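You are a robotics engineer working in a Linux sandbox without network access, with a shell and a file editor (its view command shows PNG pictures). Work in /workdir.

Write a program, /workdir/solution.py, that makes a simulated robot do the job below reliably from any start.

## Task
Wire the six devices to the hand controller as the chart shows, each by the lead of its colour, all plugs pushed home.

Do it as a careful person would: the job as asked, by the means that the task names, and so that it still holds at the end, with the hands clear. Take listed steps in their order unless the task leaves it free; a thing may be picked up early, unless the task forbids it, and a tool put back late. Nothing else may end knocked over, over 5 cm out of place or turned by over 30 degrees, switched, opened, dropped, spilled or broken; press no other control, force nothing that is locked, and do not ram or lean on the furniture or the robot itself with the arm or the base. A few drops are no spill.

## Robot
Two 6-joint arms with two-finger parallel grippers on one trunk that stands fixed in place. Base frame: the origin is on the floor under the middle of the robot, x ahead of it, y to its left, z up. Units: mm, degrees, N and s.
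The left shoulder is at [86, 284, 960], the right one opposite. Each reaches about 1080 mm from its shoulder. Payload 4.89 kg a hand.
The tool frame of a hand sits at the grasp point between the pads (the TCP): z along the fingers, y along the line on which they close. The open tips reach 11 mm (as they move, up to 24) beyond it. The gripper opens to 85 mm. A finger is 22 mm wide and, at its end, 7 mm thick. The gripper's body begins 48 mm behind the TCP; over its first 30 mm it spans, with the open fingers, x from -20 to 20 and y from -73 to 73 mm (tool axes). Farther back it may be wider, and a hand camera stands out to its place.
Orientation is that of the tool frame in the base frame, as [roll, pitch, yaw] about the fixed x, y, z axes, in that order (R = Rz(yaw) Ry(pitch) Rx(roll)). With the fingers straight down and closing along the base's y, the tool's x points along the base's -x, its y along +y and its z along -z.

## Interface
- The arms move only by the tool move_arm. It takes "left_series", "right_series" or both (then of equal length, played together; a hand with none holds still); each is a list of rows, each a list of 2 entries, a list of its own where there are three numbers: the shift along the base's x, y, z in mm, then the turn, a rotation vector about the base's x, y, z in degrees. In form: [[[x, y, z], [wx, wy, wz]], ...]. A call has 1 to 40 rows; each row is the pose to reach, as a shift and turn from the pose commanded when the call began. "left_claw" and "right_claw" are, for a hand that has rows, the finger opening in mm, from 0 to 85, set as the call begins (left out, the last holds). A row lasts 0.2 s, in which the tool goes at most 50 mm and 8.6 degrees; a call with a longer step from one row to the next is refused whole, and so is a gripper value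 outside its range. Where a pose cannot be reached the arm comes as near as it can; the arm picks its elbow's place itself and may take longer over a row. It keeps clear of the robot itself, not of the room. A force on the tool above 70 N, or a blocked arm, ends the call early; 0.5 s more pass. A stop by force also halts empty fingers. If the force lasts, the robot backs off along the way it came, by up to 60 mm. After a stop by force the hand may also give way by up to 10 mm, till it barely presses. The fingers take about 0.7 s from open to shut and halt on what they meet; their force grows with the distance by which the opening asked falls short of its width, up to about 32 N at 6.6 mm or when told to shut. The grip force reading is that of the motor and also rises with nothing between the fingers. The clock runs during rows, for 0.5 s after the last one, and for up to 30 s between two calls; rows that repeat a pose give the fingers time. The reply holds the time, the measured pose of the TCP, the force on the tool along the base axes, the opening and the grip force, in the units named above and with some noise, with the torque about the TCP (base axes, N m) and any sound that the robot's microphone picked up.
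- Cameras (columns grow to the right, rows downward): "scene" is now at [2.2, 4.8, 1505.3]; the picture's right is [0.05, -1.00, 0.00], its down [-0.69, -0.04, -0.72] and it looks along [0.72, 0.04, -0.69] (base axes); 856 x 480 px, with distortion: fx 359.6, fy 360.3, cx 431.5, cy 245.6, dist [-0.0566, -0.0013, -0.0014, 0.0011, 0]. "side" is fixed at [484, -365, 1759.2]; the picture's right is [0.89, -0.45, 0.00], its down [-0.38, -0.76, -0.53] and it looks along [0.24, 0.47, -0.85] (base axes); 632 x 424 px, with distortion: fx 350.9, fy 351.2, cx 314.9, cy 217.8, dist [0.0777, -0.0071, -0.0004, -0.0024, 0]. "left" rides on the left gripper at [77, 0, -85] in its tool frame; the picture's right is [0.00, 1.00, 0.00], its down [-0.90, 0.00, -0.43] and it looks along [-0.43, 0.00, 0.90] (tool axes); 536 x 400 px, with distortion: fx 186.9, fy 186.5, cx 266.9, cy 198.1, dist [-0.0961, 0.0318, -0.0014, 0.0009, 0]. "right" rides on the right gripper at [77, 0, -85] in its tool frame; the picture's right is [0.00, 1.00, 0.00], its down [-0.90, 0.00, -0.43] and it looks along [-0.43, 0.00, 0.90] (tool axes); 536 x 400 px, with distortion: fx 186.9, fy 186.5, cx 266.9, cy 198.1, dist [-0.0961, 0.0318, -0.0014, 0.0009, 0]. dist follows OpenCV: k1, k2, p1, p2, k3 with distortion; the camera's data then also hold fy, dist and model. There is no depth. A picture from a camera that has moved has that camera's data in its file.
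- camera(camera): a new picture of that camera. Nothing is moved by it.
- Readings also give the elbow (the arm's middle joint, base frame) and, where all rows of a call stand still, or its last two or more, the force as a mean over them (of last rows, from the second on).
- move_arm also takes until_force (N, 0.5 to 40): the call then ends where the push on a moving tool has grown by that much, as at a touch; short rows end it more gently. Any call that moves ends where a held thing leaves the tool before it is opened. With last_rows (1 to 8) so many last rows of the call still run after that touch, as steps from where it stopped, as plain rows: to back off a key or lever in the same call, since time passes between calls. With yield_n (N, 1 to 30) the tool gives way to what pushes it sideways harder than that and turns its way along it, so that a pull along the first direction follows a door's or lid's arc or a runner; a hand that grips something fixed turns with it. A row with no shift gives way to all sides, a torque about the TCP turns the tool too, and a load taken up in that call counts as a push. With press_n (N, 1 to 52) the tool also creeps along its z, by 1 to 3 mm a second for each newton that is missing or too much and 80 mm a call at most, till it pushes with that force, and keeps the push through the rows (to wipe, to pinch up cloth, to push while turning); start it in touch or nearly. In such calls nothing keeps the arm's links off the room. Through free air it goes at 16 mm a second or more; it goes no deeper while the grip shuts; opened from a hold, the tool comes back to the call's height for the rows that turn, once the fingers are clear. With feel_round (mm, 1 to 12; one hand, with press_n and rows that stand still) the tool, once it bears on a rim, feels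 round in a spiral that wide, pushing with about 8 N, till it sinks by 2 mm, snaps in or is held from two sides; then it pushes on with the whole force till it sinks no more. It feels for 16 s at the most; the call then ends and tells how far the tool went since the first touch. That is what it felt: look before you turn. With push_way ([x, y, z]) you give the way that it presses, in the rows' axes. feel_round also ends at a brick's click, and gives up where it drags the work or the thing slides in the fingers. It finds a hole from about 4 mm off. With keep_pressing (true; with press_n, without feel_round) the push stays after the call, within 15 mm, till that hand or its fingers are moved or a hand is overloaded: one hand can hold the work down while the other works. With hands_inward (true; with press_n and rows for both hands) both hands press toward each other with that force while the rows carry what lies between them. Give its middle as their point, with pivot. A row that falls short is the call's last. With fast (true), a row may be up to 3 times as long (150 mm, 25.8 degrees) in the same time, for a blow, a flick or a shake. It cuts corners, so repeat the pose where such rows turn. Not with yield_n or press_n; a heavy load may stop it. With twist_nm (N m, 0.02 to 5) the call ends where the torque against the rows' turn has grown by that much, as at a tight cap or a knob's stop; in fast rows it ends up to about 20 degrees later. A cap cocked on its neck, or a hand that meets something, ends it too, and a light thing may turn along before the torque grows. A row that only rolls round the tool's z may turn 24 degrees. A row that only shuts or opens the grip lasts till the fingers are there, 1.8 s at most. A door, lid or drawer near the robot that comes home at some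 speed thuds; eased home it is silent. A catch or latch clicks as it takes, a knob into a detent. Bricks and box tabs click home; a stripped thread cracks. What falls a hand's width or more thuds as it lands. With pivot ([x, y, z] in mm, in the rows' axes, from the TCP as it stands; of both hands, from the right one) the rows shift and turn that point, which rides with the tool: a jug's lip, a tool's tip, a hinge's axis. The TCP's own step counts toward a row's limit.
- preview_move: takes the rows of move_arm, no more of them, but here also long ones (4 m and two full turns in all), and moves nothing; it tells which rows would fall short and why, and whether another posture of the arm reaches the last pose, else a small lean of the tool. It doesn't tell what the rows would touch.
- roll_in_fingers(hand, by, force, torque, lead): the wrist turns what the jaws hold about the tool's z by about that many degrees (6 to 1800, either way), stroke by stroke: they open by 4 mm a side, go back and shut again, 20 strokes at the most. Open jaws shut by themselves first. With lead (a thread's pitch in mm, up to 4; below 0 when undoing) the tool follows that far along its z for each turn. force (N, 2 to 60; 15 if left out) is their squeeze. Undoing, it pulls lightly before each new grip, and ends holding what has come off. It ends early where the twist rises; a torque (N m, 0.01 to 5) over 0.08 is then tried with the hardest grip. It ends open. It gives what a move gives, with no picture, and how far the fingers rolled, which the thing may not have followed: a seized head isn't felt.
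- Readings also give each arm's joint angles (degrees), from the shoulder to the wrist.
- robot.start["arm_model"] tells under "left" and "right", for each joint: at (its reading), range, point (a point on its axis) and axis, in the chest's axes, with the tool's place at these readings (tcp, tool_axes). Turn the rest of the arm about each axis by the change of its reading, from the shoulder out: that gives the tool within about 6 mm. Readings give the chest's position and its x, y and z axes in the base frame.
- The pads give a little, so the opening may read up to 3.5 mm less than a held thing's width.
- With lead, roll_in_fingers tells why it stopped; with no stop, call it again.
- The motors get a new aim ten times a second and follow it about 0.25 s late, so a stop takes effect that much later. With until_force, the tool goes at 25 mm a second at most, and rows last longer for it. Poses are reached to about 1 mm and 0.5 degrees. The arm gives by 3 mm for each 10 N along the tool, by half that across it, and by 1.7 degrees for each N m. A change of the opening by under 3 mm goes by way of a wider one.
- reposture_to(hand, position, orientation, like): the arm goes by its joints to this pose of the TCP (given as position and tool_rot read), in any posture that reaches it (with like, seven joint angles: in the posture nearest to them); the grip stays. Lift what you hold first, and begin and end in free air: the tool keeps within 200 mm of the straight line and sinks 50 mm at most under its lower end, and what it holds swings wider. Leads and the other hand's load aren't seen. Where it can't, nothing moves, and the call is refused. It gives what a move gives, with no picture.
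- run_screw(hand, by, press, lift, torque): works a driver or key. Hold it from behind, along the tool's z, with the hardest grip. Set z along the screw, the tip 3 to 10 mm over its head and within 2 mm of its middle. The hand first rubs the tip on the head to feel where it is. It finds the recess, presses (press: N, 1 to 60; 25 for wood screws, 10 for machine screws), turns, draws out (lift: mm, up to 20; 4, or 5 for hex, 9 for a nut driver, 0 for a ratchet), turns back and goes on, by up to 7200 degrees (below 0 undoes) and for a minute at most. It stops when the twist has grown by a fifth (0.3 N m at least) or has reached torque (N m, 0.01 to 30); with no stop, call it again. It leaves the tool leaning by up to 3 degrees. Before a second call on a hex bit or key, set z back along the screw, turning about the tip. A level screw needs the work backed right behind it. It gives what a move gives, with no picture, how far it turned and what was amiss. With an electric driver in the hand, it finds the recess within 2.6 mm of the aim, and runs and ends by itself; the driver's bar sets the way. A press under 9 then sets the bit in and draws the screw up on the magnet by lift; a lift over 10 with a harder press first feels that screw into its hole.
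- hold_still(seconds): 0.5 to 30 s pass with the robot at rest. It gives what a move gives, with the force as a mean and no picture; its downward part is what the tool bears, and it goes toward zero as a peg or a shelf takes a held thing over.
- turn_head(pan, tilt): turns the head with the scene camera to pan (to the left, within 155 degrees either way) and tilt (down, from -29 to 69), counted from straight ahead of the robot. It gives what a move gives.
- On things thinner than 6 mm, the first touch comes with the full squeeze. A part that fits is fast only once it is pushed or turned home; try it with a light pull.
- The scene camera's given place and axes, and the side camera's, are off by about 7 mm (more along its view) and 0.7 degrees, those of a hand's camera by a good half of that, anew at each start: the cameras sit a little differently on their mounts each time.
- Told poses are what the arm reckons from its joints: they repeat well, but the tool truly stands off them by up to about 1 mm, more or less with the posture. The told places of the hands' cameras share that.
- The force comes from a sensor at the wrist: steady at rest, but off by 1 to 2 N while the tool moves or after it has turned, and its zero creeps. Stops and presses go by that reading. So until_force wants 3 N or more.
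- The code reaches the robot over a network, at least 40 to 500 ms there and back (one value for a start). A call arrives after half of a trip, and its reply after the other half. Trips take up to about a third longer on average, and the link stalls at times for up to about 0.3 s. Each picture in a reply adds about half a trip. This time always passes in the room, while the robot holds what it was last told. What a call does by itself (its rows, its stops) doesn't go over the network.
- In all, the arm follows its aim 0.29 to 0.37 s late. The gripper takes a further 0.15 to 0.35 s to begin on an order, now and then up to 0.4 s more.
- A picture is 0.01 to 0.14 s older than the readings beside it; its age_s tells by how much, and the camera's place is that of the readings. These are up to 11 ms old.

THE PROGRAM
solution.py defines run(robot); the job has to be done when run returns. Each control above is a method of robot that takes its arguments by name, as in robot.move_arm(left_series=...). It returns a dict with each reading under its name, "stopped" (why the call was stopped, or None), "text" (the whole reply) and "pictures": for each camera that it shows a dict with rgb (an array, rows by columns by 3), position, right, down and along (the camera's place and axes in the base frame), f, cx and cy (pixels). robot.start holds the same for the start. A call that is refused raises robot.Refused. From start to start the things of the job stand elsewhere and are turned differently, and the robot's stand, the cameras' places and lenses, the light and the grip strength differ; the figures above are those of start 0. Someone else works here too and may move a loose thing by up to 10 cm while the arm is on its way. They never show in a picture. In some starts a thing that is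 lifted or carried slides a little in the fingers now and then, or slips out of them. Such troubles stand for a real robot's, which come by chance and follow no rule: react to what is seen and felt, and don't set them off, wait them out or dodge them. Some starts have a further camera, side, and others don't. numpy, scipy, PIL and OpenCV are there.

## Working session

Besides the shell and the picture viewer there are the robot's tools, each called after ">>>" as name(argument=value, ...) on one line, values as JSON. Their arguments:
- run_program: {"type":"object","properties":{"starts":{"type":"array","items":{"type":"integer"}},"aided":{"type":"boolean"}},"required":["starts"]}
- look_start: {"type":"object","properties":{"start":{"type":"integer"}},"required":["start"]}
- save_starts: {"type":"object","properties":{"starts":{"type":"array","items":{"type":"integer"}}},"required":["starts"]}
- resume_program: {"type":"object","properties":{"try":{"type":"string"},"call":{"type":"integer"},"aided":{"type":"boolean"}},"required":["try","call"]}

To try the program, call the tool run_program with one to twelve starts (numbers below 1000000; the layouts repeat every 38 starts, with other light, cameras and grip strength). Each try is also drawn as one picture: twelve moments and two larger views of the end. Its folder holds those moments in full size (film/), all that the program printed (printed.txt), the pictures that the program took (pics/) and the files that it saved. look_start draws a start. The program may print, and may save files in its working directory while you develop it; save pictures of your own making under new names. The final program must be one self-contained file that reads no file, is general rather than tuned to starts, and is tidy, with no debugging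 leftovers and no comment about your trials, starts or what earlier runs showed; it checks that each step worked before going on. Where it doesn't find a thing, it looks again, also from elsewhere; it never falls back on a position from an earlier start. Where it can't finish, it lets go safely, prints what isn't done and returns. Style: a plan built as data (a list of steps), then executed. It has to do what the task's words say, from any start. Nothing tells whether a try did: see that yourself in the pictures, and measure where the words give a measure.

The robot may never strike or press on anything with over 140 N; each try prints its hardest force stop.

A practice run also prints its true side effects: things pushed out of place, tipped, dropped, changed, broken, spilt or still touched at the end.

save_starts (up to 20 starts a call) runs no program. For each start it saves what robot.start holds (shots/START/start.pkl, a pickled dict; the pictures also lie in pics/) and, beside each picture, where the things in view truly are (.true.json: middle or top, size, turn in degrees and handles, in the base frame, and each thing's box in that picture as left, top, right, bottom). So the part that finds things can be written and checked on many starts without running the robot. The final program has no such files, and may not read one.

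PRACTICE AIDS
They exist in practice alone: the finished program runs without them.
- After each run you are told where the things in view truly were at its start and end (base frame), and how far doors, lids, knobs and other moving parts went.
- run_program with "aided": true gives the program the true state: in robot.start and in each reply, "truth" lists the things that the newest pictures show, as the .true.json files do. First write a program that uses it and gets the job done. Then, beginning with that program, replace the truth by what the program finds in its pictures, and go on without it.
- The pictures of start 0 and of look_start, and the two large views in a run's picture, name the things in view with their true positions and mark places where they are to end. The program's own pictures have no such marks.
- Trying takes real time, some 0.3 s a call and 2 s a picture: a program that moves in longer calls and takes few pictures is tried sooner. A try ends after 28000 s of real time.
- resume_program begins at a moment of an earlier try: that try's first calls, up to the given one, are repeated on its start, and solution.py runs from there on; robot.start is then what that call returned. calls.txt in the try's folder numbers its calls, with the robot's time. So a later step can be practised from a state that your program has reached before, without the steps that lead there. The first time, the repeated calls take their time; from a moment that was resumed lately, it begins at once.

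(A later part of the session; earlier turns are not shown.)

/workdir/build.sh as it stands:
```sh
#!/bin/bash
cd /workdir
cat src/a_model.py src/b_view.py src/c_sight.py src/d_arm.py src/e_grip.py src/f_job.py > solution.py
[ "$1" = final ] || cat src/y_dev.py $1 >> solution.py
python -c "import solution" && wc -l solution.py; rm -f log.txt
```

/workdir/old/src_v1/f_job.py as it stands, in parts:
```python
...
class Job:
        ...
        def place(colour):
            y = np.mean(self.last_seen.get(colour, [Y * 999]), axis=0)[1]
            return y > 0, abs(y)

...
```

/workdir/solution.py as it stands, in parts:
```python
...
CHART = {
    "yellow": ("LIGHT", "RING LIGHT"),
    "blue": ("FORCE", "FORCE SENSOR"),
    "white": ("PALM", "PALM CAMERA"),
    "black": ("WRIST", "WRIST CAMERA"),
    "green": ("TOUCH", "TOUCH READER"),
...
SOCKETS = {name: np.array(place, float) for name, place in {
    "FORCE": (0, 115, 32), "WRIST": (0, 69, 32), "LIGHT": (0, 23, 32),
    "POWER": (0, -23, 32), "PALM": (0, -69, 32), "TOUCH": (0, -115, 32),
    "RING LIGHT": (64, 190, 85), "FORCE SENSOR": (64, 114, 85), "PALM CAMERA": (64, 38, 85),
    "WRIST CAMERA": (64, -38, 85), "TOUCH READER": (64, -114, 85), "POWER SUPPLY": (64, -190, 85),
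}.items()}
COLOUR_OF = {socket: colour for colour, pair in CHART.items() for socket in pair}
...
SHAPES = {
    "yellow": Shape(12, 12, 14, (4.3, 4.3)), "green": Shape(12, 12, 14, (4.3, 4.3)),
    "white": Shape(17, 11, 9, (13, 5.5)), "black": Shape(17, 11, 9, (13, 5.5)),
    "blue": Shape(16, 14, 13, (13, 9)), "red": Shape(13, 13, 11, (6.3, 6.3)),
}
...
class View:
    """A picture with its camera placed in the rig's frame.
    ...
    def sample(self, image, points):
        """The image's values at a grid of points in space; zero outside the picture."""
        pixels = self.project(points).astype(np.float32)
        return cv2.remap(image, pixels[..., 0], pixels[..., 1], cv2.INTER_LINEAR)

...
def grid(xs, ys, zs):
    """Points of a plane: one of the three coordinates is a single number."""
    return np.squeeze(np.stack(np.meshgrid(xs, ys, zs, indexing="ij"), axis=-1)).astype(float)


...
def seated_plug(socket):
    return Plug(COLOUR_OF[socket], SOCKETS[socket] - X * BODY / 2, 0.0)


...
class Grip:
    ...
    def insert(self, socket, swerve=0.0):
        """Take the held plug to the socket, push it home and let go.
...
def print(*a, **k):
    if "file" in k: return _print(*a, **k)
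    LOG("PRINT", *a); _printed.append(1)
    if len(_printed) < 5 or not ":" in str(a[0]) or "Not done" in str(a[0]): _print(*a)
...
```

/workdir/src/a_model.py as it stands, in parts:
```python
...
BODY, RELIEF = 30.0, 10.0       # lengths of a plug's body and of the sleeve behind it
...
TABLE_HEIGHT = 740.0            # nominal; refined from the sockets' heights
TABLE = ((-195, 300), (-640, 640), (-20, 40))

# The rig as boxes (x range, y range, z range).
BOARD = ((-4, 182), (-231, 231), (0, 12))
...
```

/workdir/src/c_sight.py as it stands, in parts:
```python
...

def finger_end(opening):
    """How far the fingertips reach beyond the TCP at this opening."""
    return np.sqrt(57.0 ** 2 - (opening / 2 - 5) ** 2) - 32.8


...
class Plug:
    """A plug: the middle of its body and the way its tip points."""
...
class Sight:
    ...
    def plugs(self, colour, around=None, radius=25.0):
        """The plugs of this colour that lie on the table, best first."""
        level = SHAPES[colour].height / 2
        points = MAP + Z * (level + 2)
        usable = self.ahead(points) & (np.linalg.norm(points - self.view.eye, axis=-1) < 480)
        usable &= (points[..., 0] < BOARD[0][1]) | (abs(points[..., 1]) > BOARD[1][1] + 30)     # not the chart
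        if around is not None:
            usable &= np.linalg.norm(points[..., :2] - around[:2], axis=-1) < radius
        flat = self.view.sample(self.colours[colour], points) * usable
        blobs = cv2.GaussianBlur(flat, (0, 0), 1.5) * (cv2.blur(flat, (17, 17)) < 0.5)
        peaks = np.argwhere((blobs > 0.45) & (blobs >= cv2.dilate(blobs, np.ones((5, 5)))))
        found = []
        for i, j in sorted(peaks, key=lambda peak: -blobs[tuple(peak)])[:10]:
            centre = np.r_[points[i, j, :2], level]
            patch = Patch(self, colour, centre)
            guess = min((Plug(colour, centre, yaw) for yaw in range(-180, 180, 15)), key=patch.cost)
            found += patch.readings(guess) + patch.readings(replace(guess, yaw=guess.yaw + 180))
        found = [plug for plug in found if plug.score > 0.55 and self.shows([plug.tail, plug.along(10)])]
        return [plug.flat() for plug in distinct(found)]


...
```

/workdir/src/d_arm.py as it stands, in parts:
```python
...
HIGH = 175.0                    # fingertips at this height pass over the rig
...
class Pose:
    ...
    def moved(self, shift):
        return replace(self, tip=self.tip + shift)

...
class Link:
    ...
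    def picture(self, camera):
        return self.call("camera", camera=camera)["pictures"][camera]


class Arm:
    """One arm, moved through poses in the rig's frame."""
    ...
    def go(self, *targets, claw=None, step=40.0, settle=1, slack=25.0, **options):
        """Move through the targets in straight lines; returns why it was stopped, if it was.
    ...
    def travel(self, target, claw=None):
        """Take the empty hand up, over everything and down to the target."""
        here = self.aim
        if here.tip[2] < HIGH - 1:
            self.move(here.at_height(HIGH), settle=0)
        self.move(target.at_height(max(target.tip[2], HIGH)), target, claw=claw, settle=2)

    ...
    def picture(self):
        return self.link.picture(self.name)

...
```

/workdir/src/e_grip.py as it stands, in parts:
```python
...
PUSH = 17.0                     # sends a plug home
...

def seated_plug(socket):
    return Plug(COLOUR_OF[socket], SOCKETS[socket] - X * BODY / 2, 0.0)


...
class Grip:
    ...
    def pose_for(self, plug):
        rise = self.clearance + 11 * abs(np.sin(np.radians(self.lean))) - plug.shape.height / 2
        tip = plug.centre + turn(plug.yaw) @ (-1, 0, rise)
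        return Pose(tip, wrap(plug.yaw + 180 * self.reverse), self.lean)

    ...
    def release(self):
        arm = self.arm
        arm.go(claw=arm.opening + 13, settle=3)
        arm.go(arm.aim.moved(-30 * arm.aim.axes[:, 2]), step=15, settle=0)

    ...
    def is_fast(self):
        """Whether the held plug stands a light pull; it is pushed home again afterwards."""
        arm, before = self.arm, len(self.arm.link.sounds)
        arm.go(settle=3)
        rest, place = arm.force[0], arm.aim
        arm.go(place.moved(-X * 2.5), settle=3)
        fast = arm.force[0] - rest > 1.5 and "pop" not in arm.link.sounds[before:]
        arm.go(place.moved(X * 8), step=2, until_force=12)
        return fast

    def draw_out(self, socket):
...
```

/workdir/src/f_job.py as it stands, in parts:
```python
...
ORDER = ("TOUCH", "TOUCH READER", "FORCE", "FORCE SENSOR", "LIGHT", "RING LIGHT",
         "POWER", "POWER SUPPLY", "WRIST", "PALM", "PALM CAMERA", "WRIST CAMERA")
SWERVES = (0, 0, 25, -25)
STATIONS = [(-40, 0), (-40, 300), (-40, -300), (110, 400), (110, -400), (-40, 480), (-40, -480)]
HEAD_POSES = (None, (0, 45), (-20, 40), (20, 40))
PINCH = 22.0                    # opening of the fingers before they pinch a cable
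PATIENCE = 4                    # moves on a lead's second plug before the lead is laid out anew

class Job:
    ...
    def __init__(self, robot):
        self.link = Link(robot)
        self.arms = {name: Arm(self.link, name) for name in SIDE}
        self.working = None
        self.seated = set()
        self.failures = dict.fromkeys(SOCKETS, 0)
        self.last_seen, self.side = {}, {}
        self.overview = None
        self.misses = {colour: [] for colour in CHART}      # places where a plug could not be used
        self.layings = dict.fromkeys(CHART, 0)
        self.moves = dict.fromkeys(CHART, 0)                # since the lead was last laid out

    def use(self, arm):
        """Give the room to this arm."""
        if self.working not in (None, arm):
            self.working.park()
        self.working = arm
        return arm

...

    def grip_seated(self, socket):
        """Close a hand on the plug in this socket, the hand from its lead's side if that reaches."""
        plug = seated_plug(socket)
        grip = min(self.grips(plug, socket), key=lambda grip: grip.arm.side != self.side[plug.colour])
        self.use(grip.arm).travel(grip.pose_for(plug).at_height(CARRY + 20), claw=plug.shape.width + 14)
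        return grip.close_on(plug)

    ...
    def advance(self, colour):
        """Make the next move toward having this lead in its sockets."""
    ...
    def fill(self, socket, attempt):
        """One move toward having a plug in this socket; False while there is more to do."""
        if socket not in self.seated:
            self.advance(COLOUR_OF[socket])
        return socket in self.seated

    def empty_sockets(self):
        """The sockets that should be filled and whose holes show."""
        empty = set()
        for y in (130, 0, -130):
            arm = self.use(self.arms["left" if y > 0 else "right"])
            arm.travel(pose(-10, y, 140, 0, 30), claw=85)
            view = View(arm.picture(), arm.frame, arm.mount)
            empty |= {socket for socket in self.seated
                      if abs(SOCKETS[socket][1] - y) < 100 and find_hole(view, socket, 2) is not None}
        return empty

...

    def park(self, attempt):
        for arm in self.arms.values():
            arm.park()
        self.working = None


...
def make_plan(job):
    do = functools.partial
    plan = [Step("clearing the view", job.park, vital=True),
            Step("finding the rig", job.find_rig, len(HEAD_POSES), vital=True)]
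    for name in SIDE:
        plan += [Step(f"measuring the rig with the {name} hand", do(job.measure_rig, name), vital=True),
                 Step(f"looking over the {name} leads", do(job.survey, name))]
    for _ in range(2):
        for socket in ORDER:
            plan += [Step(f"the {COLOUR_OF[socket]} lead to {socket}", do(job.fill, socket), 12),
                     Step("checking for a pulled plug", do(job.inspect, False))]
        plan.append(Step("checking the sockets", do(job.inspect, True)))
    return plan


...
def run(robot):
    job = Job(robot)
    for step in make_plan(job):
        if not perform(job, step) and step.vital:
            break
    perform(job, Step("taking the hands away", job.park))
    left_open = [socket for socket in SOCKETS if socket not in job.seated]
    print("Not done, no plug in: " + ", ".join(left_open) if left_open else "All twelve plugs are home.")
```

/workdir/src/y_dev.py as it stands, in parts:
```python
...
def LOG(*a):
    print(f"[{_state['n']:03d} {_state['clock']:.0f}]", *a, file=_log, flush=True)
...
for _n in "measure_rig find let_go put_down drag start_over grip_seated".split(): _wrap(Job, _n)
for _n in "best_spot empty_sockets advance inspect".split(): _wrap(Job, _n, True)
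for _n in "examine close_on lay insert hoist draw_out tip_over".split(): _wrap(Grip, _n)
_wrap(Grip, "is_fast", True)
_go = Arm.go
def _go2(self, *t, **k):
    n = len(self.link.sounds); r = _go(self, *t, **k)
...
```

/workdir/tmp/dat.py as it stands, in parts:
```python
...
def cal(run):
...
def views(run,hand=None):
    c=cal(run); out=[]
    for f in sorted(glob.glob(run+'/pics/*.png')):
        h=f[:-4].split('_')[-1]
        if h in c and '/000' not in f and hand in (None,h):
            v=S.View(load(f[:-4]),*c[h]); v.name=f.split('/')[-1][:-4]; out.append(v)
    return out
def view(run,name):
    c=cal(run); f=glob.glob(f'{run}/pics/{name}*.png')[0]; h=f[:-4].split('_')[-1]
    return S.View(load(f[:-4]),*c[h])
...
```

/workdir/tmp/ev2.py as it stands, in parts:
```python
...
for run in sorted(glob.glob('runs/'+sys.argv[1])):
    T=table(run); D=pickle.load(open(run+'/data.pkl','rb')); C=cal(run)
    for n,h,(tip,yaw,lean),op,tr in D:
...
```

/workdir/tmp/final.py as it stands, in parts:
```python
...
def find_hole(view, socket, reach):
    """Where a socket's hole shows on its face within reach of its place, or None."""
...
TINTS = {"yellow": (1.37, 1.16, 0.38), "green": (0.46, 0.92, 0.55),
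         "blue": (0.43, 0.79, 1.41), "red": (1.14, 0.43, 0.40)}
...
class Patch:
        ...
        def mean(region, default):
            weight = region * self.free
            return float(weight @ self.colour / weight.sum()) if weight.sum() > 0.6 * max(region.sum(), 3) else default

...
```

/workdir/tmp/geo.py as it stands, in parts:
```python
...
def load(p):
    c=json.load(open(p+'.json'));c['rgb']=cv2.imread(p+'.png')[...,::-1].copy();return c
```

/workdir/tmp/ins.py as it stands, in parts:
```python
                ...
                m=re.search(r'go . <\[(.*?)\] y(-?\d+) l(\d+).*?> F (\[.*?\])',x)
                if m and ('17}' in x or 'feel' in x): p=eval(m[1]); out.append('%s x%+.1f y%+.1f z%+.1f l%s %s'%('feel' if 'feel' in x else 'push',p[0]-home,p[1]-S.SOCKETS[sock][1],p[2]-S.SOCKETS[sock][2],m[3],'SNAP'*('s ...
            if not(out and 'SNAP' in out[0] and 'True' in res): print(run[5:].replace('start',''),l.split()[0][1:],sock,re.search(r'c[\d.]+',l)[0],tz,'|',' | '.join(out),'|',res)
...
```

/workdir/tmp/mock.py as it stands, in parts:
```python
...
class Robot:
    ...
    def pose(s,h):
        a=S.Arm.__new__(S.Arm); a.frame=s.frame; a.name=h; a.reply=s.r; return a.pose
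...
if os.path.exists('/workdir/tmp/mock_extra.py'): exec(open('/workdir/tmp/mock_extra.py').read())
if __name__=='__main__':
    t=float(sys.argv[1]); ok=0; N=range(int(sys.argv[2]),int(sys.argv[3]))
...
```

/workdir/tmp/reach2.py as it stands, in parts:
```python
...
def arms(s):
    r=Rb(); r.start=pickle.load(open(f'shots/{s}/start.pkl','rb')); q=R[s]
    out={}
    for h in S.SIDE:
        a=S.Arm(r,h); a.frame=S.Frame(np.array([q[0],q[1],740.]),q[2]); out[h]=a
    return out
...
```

View /workdir/tmp/a.png

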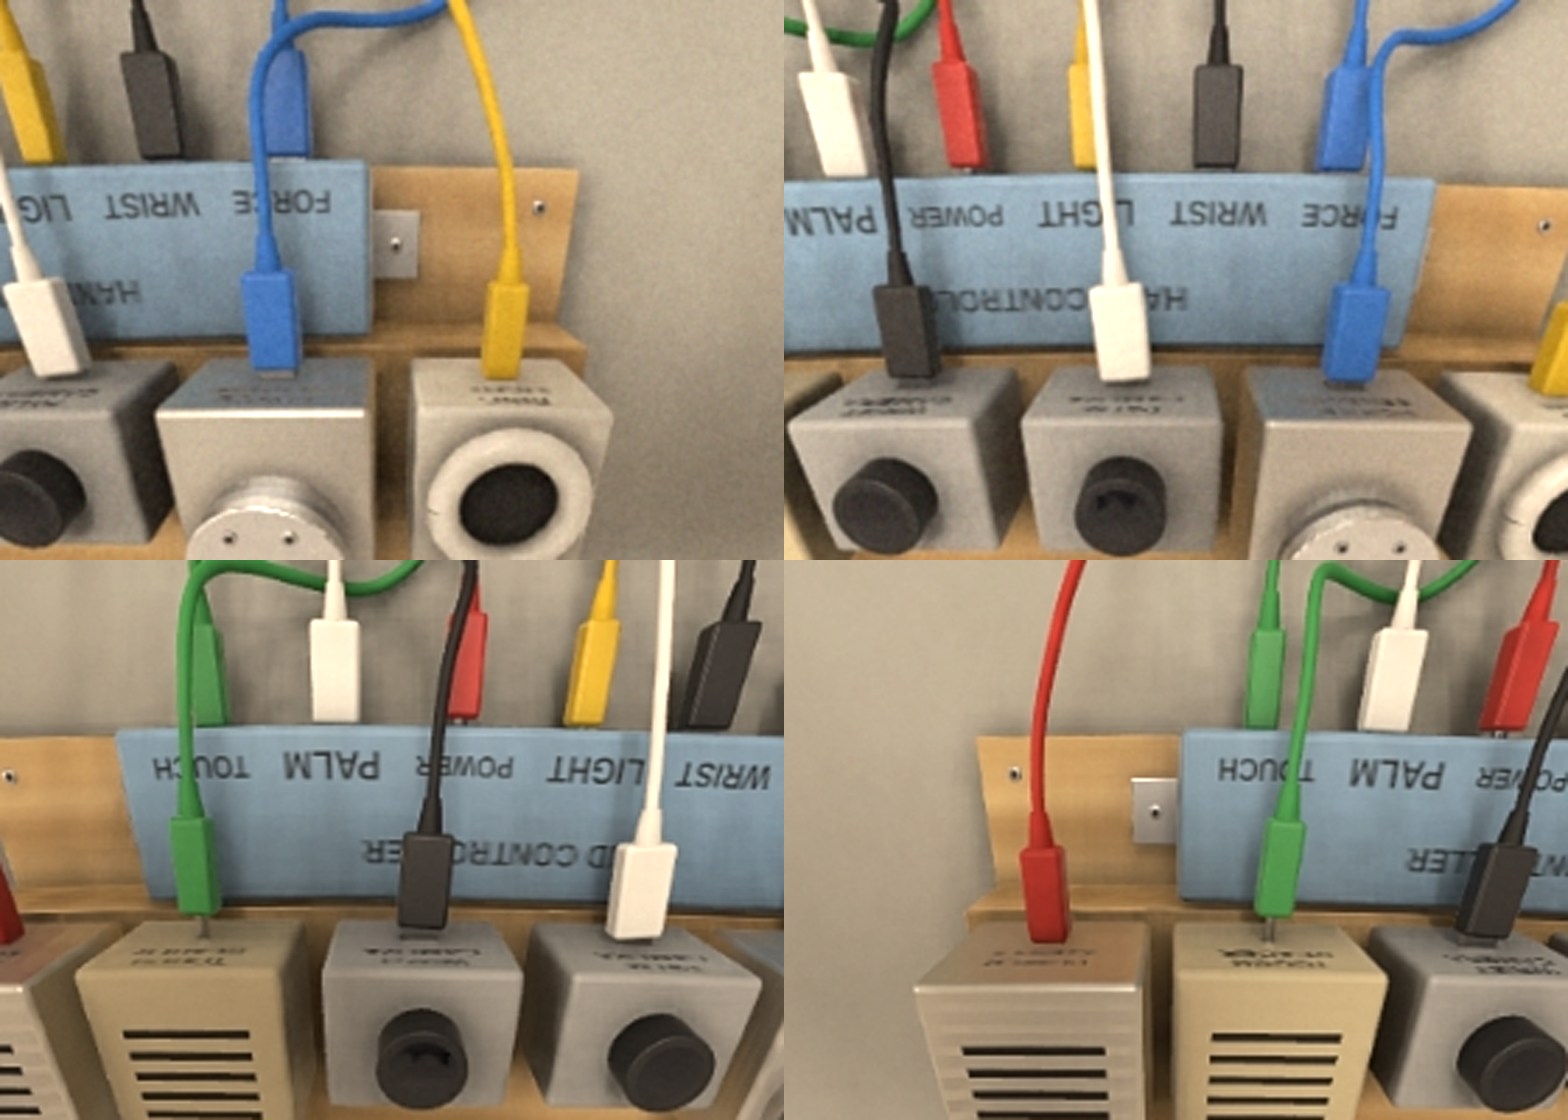

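```bash
cd /workdir && cat > tmp/gap.py <<'EOF'
import sys,glob,pickle; sys.path.insert(0,'tmp')
from dat import *
from solution import *
def gap(view, socket):
    shape = SHAPES[COLOUR_OF[socket]]
    xs = np.arange(-20, 6, 0.25)
    top = view.sample(view.rgb.astype(np.float32), SOCKETS[socket] + grid(xs, np.linspace(-0.3, 0.3, 7) * shape.width, shape.height / 2))
    change = np.linalg.norm(top - np.median(top[xs < -16], axis=0), axis=2)
    edges = [xs[np.argmax(column > max(column.max() * 0.4, 25))] for column in change.T if column.max() > 30]
    return -np.median(edges) if len(edges) > 2 else np.nan, np.round(edges,1)
if __name__=='__main__':
  c=cal('runs/020_start31'); run='runs/023_start31'
  fs=sorted([f for f in glob.glob(run+'/pics/*.png') if 'scene' not in f],key=lambda f:int(f.split('/')[-1].split('_')[0]))[-12:]
  D=pickle.load(open(run+'/data.pkl','rb'))
  for f,(n,h,p,o,T) in zip(fs,D):
    v=View(load(f[:-4]),*c[h]); tr={s:-(pos-seated_plug(s).centre)[0] for cc,pos,yaw in T for s in CHART[cc] if np.linalg.norm(pos-seated_plug(s).centre)<16}
    print(n,h,' '.join('%s %.1f(%.1f)'%(s.replace(' ','')[:9],gap(v,s)[0],tr.get(s,np.nan)) for s in SOCKETS if abs(SOCKETS[s][1]-p[0][1])<110))
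EOF
python tmp/gap.py
```

```text
4 left FORCE 12.2(0.1) WRIST 0.2(-0.0) RINGLIGHT 2.8(-3.3) FORCESENS 2.2(0.1)
6 left FORCE 3.8(0.1) WRIST -0.0(-0.0) LIGHT 2.0(0.4) POWER 1.2(nan) FORCESENS 4.5(0.1) PALMCAMER 1.0(1.0) WRISTCAME -0.2(0.8)
9 right LIGHT 1.2(0.2) POWER 1.0(nan) PALM 1.2(0.8) TOUCH 1.5(0.3) PALMCAMER 0.5(0.7) WRISTCAME -0.2(0.8) TOUCHREAD 9.5(9.3)
11 right PALM 1.8(0.8) TOUCH 2.0(0.3) TOUCHREAD 10.0(9.3) POWERSUPP 3.5(nan)
80 left FORCE 3.5(2.1) WRIST 2.8(2.0) RINGLIGHT 3.0(-3.3) FORCESENS 5.0(4.1)
83 left FORCE 3.2(2.1) WRIST 3.0(2.0) LIGHT 3.0(2.4) POWER 4.0(nan) FORCESENS 4.8(4.1) PALMCAMER 3.2(3.0) WRISTCAME 0.8(3.9)
86 right LIGHT 2.5(2.2) POWER 3.8(nan) PALM 1.8(0.8) TOUCH 1.5(0.3) PALMCAMER 3.2(2.7) WRISTCAME 0.2(3.8) TOUCHREAD 9.8(9.3)
88 right PALM 1.8(0.8) TOUCH 1.8(0.3) TOUCHREAD 9.8(9.3) POWERSUPP 3.8(nan)
118 left FORCE 3.2(0.1) WRIST 3.0(2.0) RINGLIGHT 3.2(-3.3) FORCESENS 5.2(4.1)
120 left FORCE 4.2(0.1) WRIST 3.0(2.0) LIGHT 3.0(2.4) POWER 4.0(nan) FORCESENS 5.0(4.1) PALMCAMER 1.5(1.0) WRISTCAME 1.0(3.9)
123 right LIGHT 2.2(2.2) POWER 3.8(nan) PALM 1.5(0.8) TOUCH 2.8(0.3) PALMCAMER 1.0(0.7) WRISTCAME 5.0(3.8) TOUCHREAD 4.5(4.3)
125 right PALM 1.8(0.8) TOUCH 2.8(0.3) TOUCHREAD 4.8(4.3) POWERSUPP 3.0(nan)
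```

```bash
cd /workdir && cat > tmp/gap2.py <<'EOF'
import sys,glob,pickle; sys.path.insert(0,'tmp')
from dat import *
from solution import *
c=cal('runs/020_start31'); run='runs/023_start31'
fs=sorted([f for f in glob.glob(run+'/pics/*.png') if 'scene' not in f],key=lambda f:int(f.split('/')[-1].split('_')[0]))[-12:]
D=pickle.load(open(run+'/data.pkl','rb')); rows=[[],[]]
for k,(f,(n,h,p,o,T)) in enumerate(list(zip(fs,D))[:8]):
    v=View(load(f[:-4]),*c[h])
    for s in SOCKETS:
        if abs(SOCKETS[s][1]-p[0][1])<70:
            sh=SHAPES[COLOUR_OF[s]]
            im=v.sample(v.rgb,SOCKETS[s]+grid(np.arange(-48,10,.125),np.arange(-8.5,8.5,.17),sh.height/2)).copy()
            im[[144,384],::4]=(0,255,255); cv2.putText(im,s[:7]+('2' if SOCKETS[s][0] else ''),(0,12),0,.45,(255,255,255),1); rows[k//4].append(im)
cv2.imwrite('tmp/a.png',np.vstack([np.hstack(r) for r in rows])[...,::-1])
EOF
python tmp/gap2.py
```

```text
(no output)
```

View /workdir/tmp/a.png

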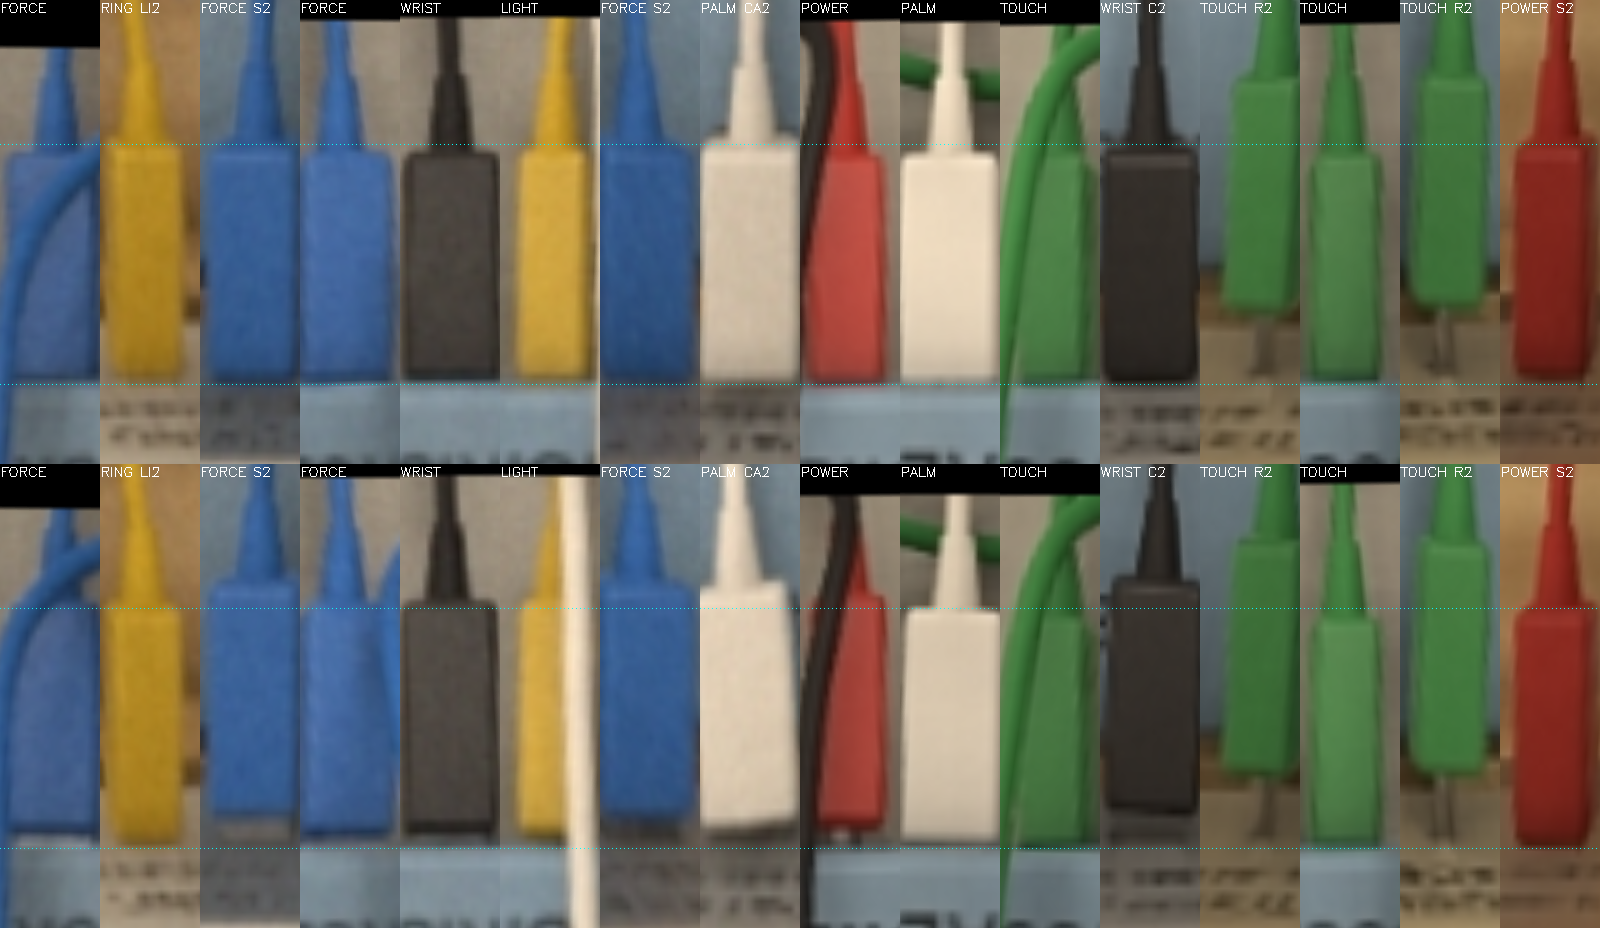

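```bash
cd /workdir && python - <<'EOF'
s=open('tmp/gap.py').read()
a=s.index('def gap'); b=s.index("if __name__")
s=s[:a]+'''def gap(view, socket):
    colour = COLOUR_OF[socket]
    shape = SHAPES[colour]
    xs = np.arange(-17, 3, 0.25)
    top = SOCKETS[socket] + grid(xs, np.linspace(-0.3, 0.3, 7) * shape.width, shape.height / 2)
    if colour in TINTS:
        own = np.log(TINTS[colour]) - np.log(TINTS[colour]).mean()
    else:
        own = np.full(3, 1 if colour == "white" else -1)
    level = np.log(view.sample(view.rgb.astype(np.float32) + 10, top)) @ own
    fall = np.median(level[:-6] - level[6:], axis=1)
    first = np.argmax(fall > 0.4 * fall.max())
    return -xs[3 + first + fall[first:first + 8].argmax()], 0
'''+s[b:]
open('tmp/gap.py','w').write(s)
EOF
python tmp/gap.py
```

```text
4 left FORCE 0.2(0.1) WRIST 0.5(-0.0) RINGLIGHT 0.8(-3.3) FORCESENS 0.2(0.1)
6 left FORCE 0.5(0.1) WRIST -0.0(-0.0) LIGHT 0.2(0.4) POWER 0.2(nan) FORCESENS 0.2(0.1) PALMCAMER 0.5(1.0) WRISTCAME 0.5(0.8)
9 right LIGHT -0.0(0.2) POWER 0.2(nan) PALM 0.8(0.8) TOUCH -0.0(0.3) PALMCAMER 0.2(0.7) WRISTCAME -0.0(0.8) TOUCHREAD 9.0(9.3)
11 right PALM 1.0(0.8) TOUCH -0.0(0.3) TOUCHREAD 9.2(9.3) POWERSUPP 0.8(nan)
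80 left FORCE 2.0(2.1) WRIST 1.5(2.0) RINGLIGHT 0.8(-3.3) FORCESENS 3.8(4.1)
83 left FORCE 1.5(2.1) WRIST 1.5(2.0) LIGHT 1.0(2.4) POWER 2.8(nan) FORCESENS 3.5(4.1) PALMCAMER 3.0(3.0) WRISTCAME 4.5(3.9)
86 right LIGHT 1.0(2.2) POWER 2.5(nan) PALM 1.2(0.8) TOUCH -0.0(0.3) PALMCAMER 2.5(2.7) WRISTCAME 4.2(3.8) TOUCHREAD 9.0(9.3)
88 right PALM 1.2(0.8) TOUCH 0.2(0.3) TOUCHREAD 9.2(9.3) POWERSUPP 0.2(nan)
118 left FORCE 1.2(0.1) WRIST 1.8(2.0) RINGLIGHT 1.0(-3.3) FORCESENS 4.0(4.1)
120 left FORCE 0.8(0.1) WRIST 1.8(2.0) LIGHT 1.0(2.4) POWER 2.8(nan) FORCESENS 3.5(4.1) PALMCAMER 1.0(1.0) WRISTCAME 4.5(3.9)
123 right LIGHT 0.8(2.2) POWER 2.2(nan) PALM 1.2(0.8) TOUCH -0.0(0.3) PALMCAMER 0.5(0.7) WRISTCAME 4.0(3.8) TOUCHREAD 3.5(4.3)
125 right PALM 1.2(0.8) TOUCH 0.2(0.3) TOUCHREAD 3.5(4.3) POWERSUPP 0.2(nan)
```

```bash
cd /workdir && python - <<'EOF'
p='src/c_sight.py'; s=open(p).read()
s=s.replace('''def finger_end(opening):''','''def plug_gap(view, socket):
    """How far the plug in this socket stands off the socket's face, in a picture from above."""
    colour = COLOUR_OF[socket]
    if colour in TINTS:
        own = np.log(TINTS[colour]) - np.log(TINTS[colour]).mean()
    else:
        own = np.full(3, 1 if colour == "white" else -1)
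    xs, shape = np.arange(-17, 3, 0.25), SHAPES[colour]
    top = SOCKETS[socket] + grid(xs, np.linspace(-0.3, 0.3, 7) * shape.width, shape.height / 2)
    level = np.log(view.sample(view.rgb.astype(np.float32) + 10, top)) @ own
    fall = np.median(level[:-6] - level[6:], axis=1)
    first = np.argmax(fall > 0.4 * fall.max())
    return -xs[3 + first + fall[first:first + 8].argmax()]


def finger_end(opening):''')
s=s.replace('''        usable &= (points[..., 0] < BOARD[0][1]) | (abs(points[..., 1]) > BOARD[1][1] + 30)     # not the chart
''','''        aside = abs(points[..., 1])
        usable &= (aside < TABLE_END) & ((points[..., 0] < BOARD[0][1]) | (aside > CHART_END))
''')
open(p,'w').write(s)
p='src/a_model.py'; s=open(p).read()
s=s.replace('''TABLE = ((-195, 300), (-640, 640), (-20, 40))
''','''TABLE_END, CHART_END = 620, 260     # how far the table and the chart behind the rig reach to either side
''')
open(p,'w').write(s)
p='src/e_grip.py'; s=open(p).read()
s=s.replace('''def seated_plug(socket):
    return Plug(COLOUR_OF[socket], SOCKETS[socket] - X * BODY / 2, 0.0)
''','''def seated_plug(socket, gap=0.0):
    return Plug(COLOUR_OF[socket], SOCKETS[socket] - X * (BODY / 2 + gap), 0.0)
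''')
s=s.replace('''        arm.go(place.moved(X * 8), step=2, until_force=12)
        return fast
''','''        arm.go(place.moved(X * 8), step=2, until_force=12)
        return fast and arm.pose.tip[0] > place.tip[0] - 1.5
''')
open(p,'w').write(s)
p='src/f_job.py'; s=open(p).read()
s=s.replace('''    def grip_seated(self, socket):
        """Close a hand on the plug in this socket, the hand from its lead's side if that reaches."""
        plug = seated_plug(socket)
''','''    def grip_seated(self, socket, gap=0.0):
        """Close a hand on the plug in this socket, the hand from its lead's side if that reaches."""
        plug = seated_plug(socket, gap)
''')
a=s.index('    def empty_sockets'); b=s.index('    def park(self, attempt)')
s=s[:a]+'''    def rig_views(self, x, z, lean, ys):
        """Pictures along the rig, as pairs of a filled socket and a view that shows it."""
        for y in sorted(ys, key=lambda y: -y * self.working.side):
            arm = self.use(self.arms["left" if y > 0 else "right"])
            arm.travel(pose(x, y, z, 0, lean), claw=85)
            view = View(arm.picture(), arm.frame, arm.mount)
            yield from ((socket, view) for socket in sorted(self.seated) if abs(SOCKETS[socket][1] - y) < 105)

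    def inspect(self, always, attempt):
        """See that no plug has come out, and press home those that stand off; False if any had to be."""
        if not (always or "pop" in self.link.sounds):
            return True
        self.seated -= {socket for socket, view in self.rig_views(-10, 140, 30, (130, 0, -130))
                        if find_hole(view, socket, 2) is not None}
        gaps = {socket: [] for socket in self.seated}
        for socket, view in self.rig_views(85, HIGH, 10, (150, 50, -50, -150)):
            gaps[socket].append(plug_gap(view, socket))
        self.standing_off = [socket for socket in sorted(gaps) if np.mean(gaps[socket]) > GAP_LIMIT]
        for socket in self.standing_off:
            grip = self.grip_seated(socket, np.mean(gaps[socket]))
            grip.arm.go(grip.pose_for(seated_plug(socket, -12)), step=2, until_force=PUSH)
            grip.release()
        self.link.sounds.clear()
        return not self.standing_off

'''+s[b:]
s=s.replace('''        self.seated = set()
''','''        self.seated, self.standing_off = set(), []
''')
s=s.replace('''PATIENCE = 4 ''','''GAP_LIMIT = 2.0                 # a plug seen farther off its socket's face is not home
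PATIENCE = 4 ''')
s=s.replace('''    left_open = [socket for socket in SOCKETS if socket not in job.seated]
    print("Not done, no plug in: " + ", ".join(left_open) if left_open else "All twelve plugs are home.")
''','''    undone = [socket for socket in SOCKETS if socket not in job.seated or socket in job.standing_off]
    print("Not done, no plug is home in: " + ", ".join(undone) if undone else "All twelve plugs are home.")
''')
open(p,'w').write(s)
p='src/y_dev.py'; s=open(p).read()
s=s.replace('"best_spot empty_sockets advance inspect"','"best_spot advance"')
s=s.replace('''_go = Arm.go
''','''_pg = plug_gap
def plug_gap(view, socket):
    g = _pg(view, socket); LOG("   gap", socket, g); return g
_go = Arm.go
''')
open(p,'w').write(s)
EOF
grep -n "TABLE\b" src/*.py; sed -i "s/'17}' in x/'17.0}' in x/" tmp/ins.py; cat tmp/mock.py | head -70
```

```text
"""Offline fuzz of the program's logic: kinematic robot, plugs as poses, perception stubbed, random troubles."""
import sys,pickle,subprocess,types,io,contextlib,traceback
import numpy as np
sys.path.insert(0,'/workdir/tmp')
src=''.join(open(f'/workdir/src/{n}.py').read() for n in 'a_model b_view c_sight d_arm e_grip f_job'.split())
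S=types.ModuleType('S'); sys.modules['S']=S; exec(compile(src,'/workdir/tmp/final.py','exec'),S.__dict__); open('/workdir/tmp/final.py','w').write(src)
from scipy.spatial.transform import Rotation as Ro
import json
RIGS=pickle.load(open('/workdir/tmp/rigs.pkl','rb'))
def truth(s,frame):
    T={}
    for cc in ['scene','left','right','side']:
        try: L=json.load(open(f'/workdir/shots/{s%38}/pics/000_{cc}.true.json'))['things']
        except FileNotFoundError: continue
        for t in L:
            if 'plug' in t['name']: T[(t['name'],tuple(t['centre']))]=t
    out=[S.Plug(k[0].split()[0],frame.from_base(k[1]),S.wrap(t['yaw']+90-frame.yaw),.9) for k,t in T.items()]
    for c in S.CHART:
        for k in range(2-sum(p.colour==c for p in out)): out.append(S.Plug(c,np.array([20+50*k,-480+30*k,6.]),0,.9))
    return out
class Robot:
    class Refused(Exception): pass
    def __init__(s,n,trouble):
        s.rng=np.random.default_rng(n); s.t=trouble; s.start=pickle.load(open(f'/workdir/shots/{n%38}/start.pkl','rb')); s.r=dict(s.start)
        q=RIGS[n%38]; s.frame=S.Frame(np.array([q[0],q[1],740.]),q[2]); s.plugs=truth(n,s.frame); s.held={}; s.seat={}; s.calls=0
    def bad(s,k=1): return s.rng.random()<s.t*k
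    def pose(s,h):
        a=S.Arm.__new__(S.Arm); a.frame=s.frame; a.name=h; a.reply=s.r; return a.pose
    def move_arm(s,**k):
        s.calls+=1; h='left' if 'left_series' in k else 'right'; rows=k[h+'_series']; assert 1<=len(rows)<=40
        last=(np.zeros(3),Ro.identity())
        for p,w in rows:
            r=Ro.from_rotvec(w,degrees=True); assert np.isfinite(p).all()
            assert np.linalg.norm(p-last[0])<=50 and np.degrees((r*last[1].inv()).magnitude())<=8.6,(p,w,last); last=(np.array(p),r)
        assert 0<=k.get(h+'_claw',0)<=85
        if s.bad(.01): raise s.Refused('mock')
        R=s.r=dict(s.r); R['stopped']=None; R['text']=''; before=s.pose(h)
        if s.bad(.03): R['stopped']='force'; last=(np.array(rows[len(rows)//2][0]),Ro.from_rotvec(rows[len(rows)//2][1],degrees=True))
        R[h+'_position']=(R[h+'_position']+last[0]).tolist(); R[h+'_tool_rot']=(last[1]*Ro.from_euler('xyz',R[h+'_tool_rot'],degrees=True)).as_euler('xyz',degrees=True).tolist()
        R[h+'_contact_force']=[0,0,0]; P=s.pose(h); claw=k.get(h+'_claw')
        if claw==0 and h not in s.held:
            near=[i for i,p in enumerate(s.plugs) if np.linalg.norm(p.centre-before.tip)<12]
            if near and not s.bad(): s.held[h]=(near[0],s.plugs[near[0]].yaw-P.yaw); R[h+'_gripper_width']=(s.plugs[near[0]].shape.height if s.bad() and s.plugs[near[0]].centre[2]<20 else s.plugs[near[0]].shape.width)-.2
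            elif near or s.bad(): R[h+'_gripper_width']=s.rng.choice([0,20.])
            else: R[h+'_gripper_width']=3.; s.held[h]=(min(range(12),key=lambda i:S.distance(s.plugs[i].centre,P.tip)),None)
            R[h+'_finger_force']=30
        elif claw:
            if h in s.held and s.held[h][1] is not None and s.held[h][0] not in s.seat: s.fall(s.held[h][0])
            s.held.pop(h,None); R[h+'_gripper_width']=claw; R[h+'_finger_force']=0
        if h in s.held:
            i,dy=s.held[h]; p=s.plugs[i]
            if dy is None: s.plugs[i]=S.replace(p,centre=p.centre+(P.tip-before.tip)*(1,1,0)); return R
            p=s.plugs[i]=S.replace(p,centre=P.tip+(1,0,1),yaw=S.wrap(P.yaw+dy))
            for name,place in S.SOCKETS.items():
                d=p.centre-S.seated_plug(name).centre
                if abs(d[1])<8 and abs(d[2])<8 and -0.5<d[0]<25:
                    R[h+'_position']=(R[h+'_position']-s.frame.axes@(S.X*d[0])).tolist(); s.plugs[i]=S.replace(p,centre=p.centre-S.X*d[0])
                    if 'until_force' in k: R['stopped']='touch'
                    if i not in s.seat and not s.bad(2): s.seat[i]=name; R['text']='heard a snap'
                elif s.seat.get(i)==name:
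                    if d[0]<-5: del s.seat[i]; R['text']='heard a pop'
                    elif d[0]<-1: R[h+'_contact_force']=(s.frame.axes@S.X*4).tolist()
            j=next(j for j,q in enumerate(s.plugs) if q.colour==p.colour and j!=i)
            if j not in s.seat and P.tip[2]>440: s.plugs[j]=S.replace(s.plugs[j],centre=np.array([P.tip[0],P.tip[1],6.])+s.rng.normal(0,15+200*s.t,3)*(1,1,0),yaw=S.wrap(-P.yaw+s.rng.normal(0,20+400*s.t)))
            if i not in s.seat and s.bad(.2): s.held.pop(h); s.fall(i); R[h+'_gripper_width']=0
        if s.seat and s.bad(.02):
            i=s.rng.choice(list(s.seat))
            if i not in [v[0] for v in s.held.values()]: del s.seat[i]; s.fall(i); R['text']='heard a pop'
        return R
    def fall(s,i):
```

```bash
cd /workdir && sed -n 70,120p tmp/mock.py
```

```text
    def fall(s,i):
        p=s.plugs[i]; c=p.centre*(1,1,0)+(0,0,6)
        if S.rig_distance(c)<10: c[0]=-30
        s.plugs[i]=S.replace(p,centre=c)
    def camera(s,camera): return dict(s.r,text='',pictures={camera:s.start['pictures'][camera]})
    def turn_head(s,**k): return s.r
    def hold_still(s,**k): return dict(s.r,text='')
class FakeSight:
    def __init__(s,arm): s.R=arm.link.robot; s.at=arm.pose.tip
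    def plugs(s,colour,around=None,radius=25):
        return [p for i,p in enumerate(s.R.plugs) if p.colour==colour and i not in s.R.seat and not s.R.bad() and S.distance(p.centre,s.at if around is None else around)<(260 if around is None else radius)]
    def crowding(s,*a,**k): return .3*s.R.bad(2)
    def room(s,c): return np.full(S.MAP.shape[:2],30.)
    def cable(s,plug):
        for k in range(20): yield np.r_[plug.tail[:2],3.5]-6*k*S.turn(plug.yaw)[:,0],plug.yaw
    def __getattr__(s,n): return lambda *a,**k: 0.0
class FakePatch:
    def __init__(s,*a): pass
    def readings(s,p): return [S.replace(p,score=.1)]
S.Patch=FakePatch; S.Arm.look=lambda a:FakeSight(a)
def find_rig(job,attempt):
    for a in job.arms.values(): a.frame=job.link.robot.frame
S.Job.find_rig=find_rig; S.Job.measure_rig=lambda *a:None
cur=[None]
S.find_hole=lambda view,socket,reach: None if socket in cur[0].seat.values() else 1
import os
if os.path.exists('/workdir/tmp/mock_extra.py'): exec(open('/workdir/tmp/mock_extra.py').read())
if __name__=='__main__':
    t=float(sys.argv[1]); ok=0; N=range(int(sys.argv[2]),int(sys.argv[3]))
    for n in N:
        r=cur[0]=Robot(n,t); out=io.StringIO()
        try:
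            with contextlib.redirect_stdout(out): S.run(r)
        except Exception: print(n,traceback.format_exc()[-900:]); continue
        L=out.getvalue().strip().split('\n'); good=len(r.seat)==12 and all(S.COLOUR_OF[v]==r.plugs[i].colour for i,v in r.seat.items()); ok+=good
        if not good or 'All' not in L[-1] or len(sys.argv)>4: print(n,good,r.calls,len(L),L[-2:] if len(sys.argv)<5 else L)
    print('ok',ok,'of',len(N))
```

```bash
cd /workdir && sed -i "s/^import os$/S.plug_gap=lambda view,socket: 8.0*cur[0].bad(.5)\nimport os/" tmp/mock.py && python tmp/mock.py 0.08 0 10 && ./build.sh
```

```text
7 False 310 2 ['the yellow lead to LIGHT: the grip on the yellow plug reads 20.0 mm', 'Not done, no plug is home in: WRIST']
9 False 361 3 ['checking the sockets: the grip on the yellow plug reads 0.0 mm', 'Not done, no plug is home in: TOUCH']
ok 8 of 10
1401 solution.py
```

```bash
cd /workdir && python - <<'EOF'
p='src/f_job.py'; s=open(p).read()
s=s.replace('''    def inspect(self, always, attempt):
        """See that no plug has come out, and press home those that stand off; False if any had to be."""
        if not (always or "pop" in self.link.sounds):
            return True
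''','''    def inspect(self, due, attempt):
        """See that no plug has come out, and press home those that stand off; False if any had to be."""
        if not (due and self.unchecked or "pop" in self.link.sounds):
            return True
''')
s=s.replace('''        self.link.sounds.clear()
        return not self.standing_off
''','''        self.link.sounds.clear()
        self.unchecked = bool(self.standing_off)
        return not self.unchecked
''')
s=s.replace('''        self.seated, self.standing_off = set(), []
''','''        self.seated, self.standing_off = set(), []
        self.unchecked = False                              # leads were handled since the last inspection
''')
s=s.replace('''        if socket not in self.seated:
            self.advance(COLOUR_OF[socket])
''','''        if socket not in self.seated:
            self.unchecked = True
            self.advance(COLOUR_OF[socket])
''')
s=s.replace("    for _ in range(2):\n        for socket in ORDER:","    for _ in range(ROUNDS):\n        for socket in ORDER:")
s=s.replace('''SWERVES = (0, 0, 25, -25)
''','''ROUNDS = 3                      # the later rounds only do what is left undone
SWERVES = (0, 0, 25, -25)
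''')
open(p,'w').write(s)
EOF
python tmp/mock.py 0.08 0 10 && ./build.sh
```

```text
7 False 278 2 ['the yellow lead to LIGHT: the grip on the yellow plug reads 20.0 mm', 'All twelve plugs are home.']
ok 9 of 10
1405 solution.py
```

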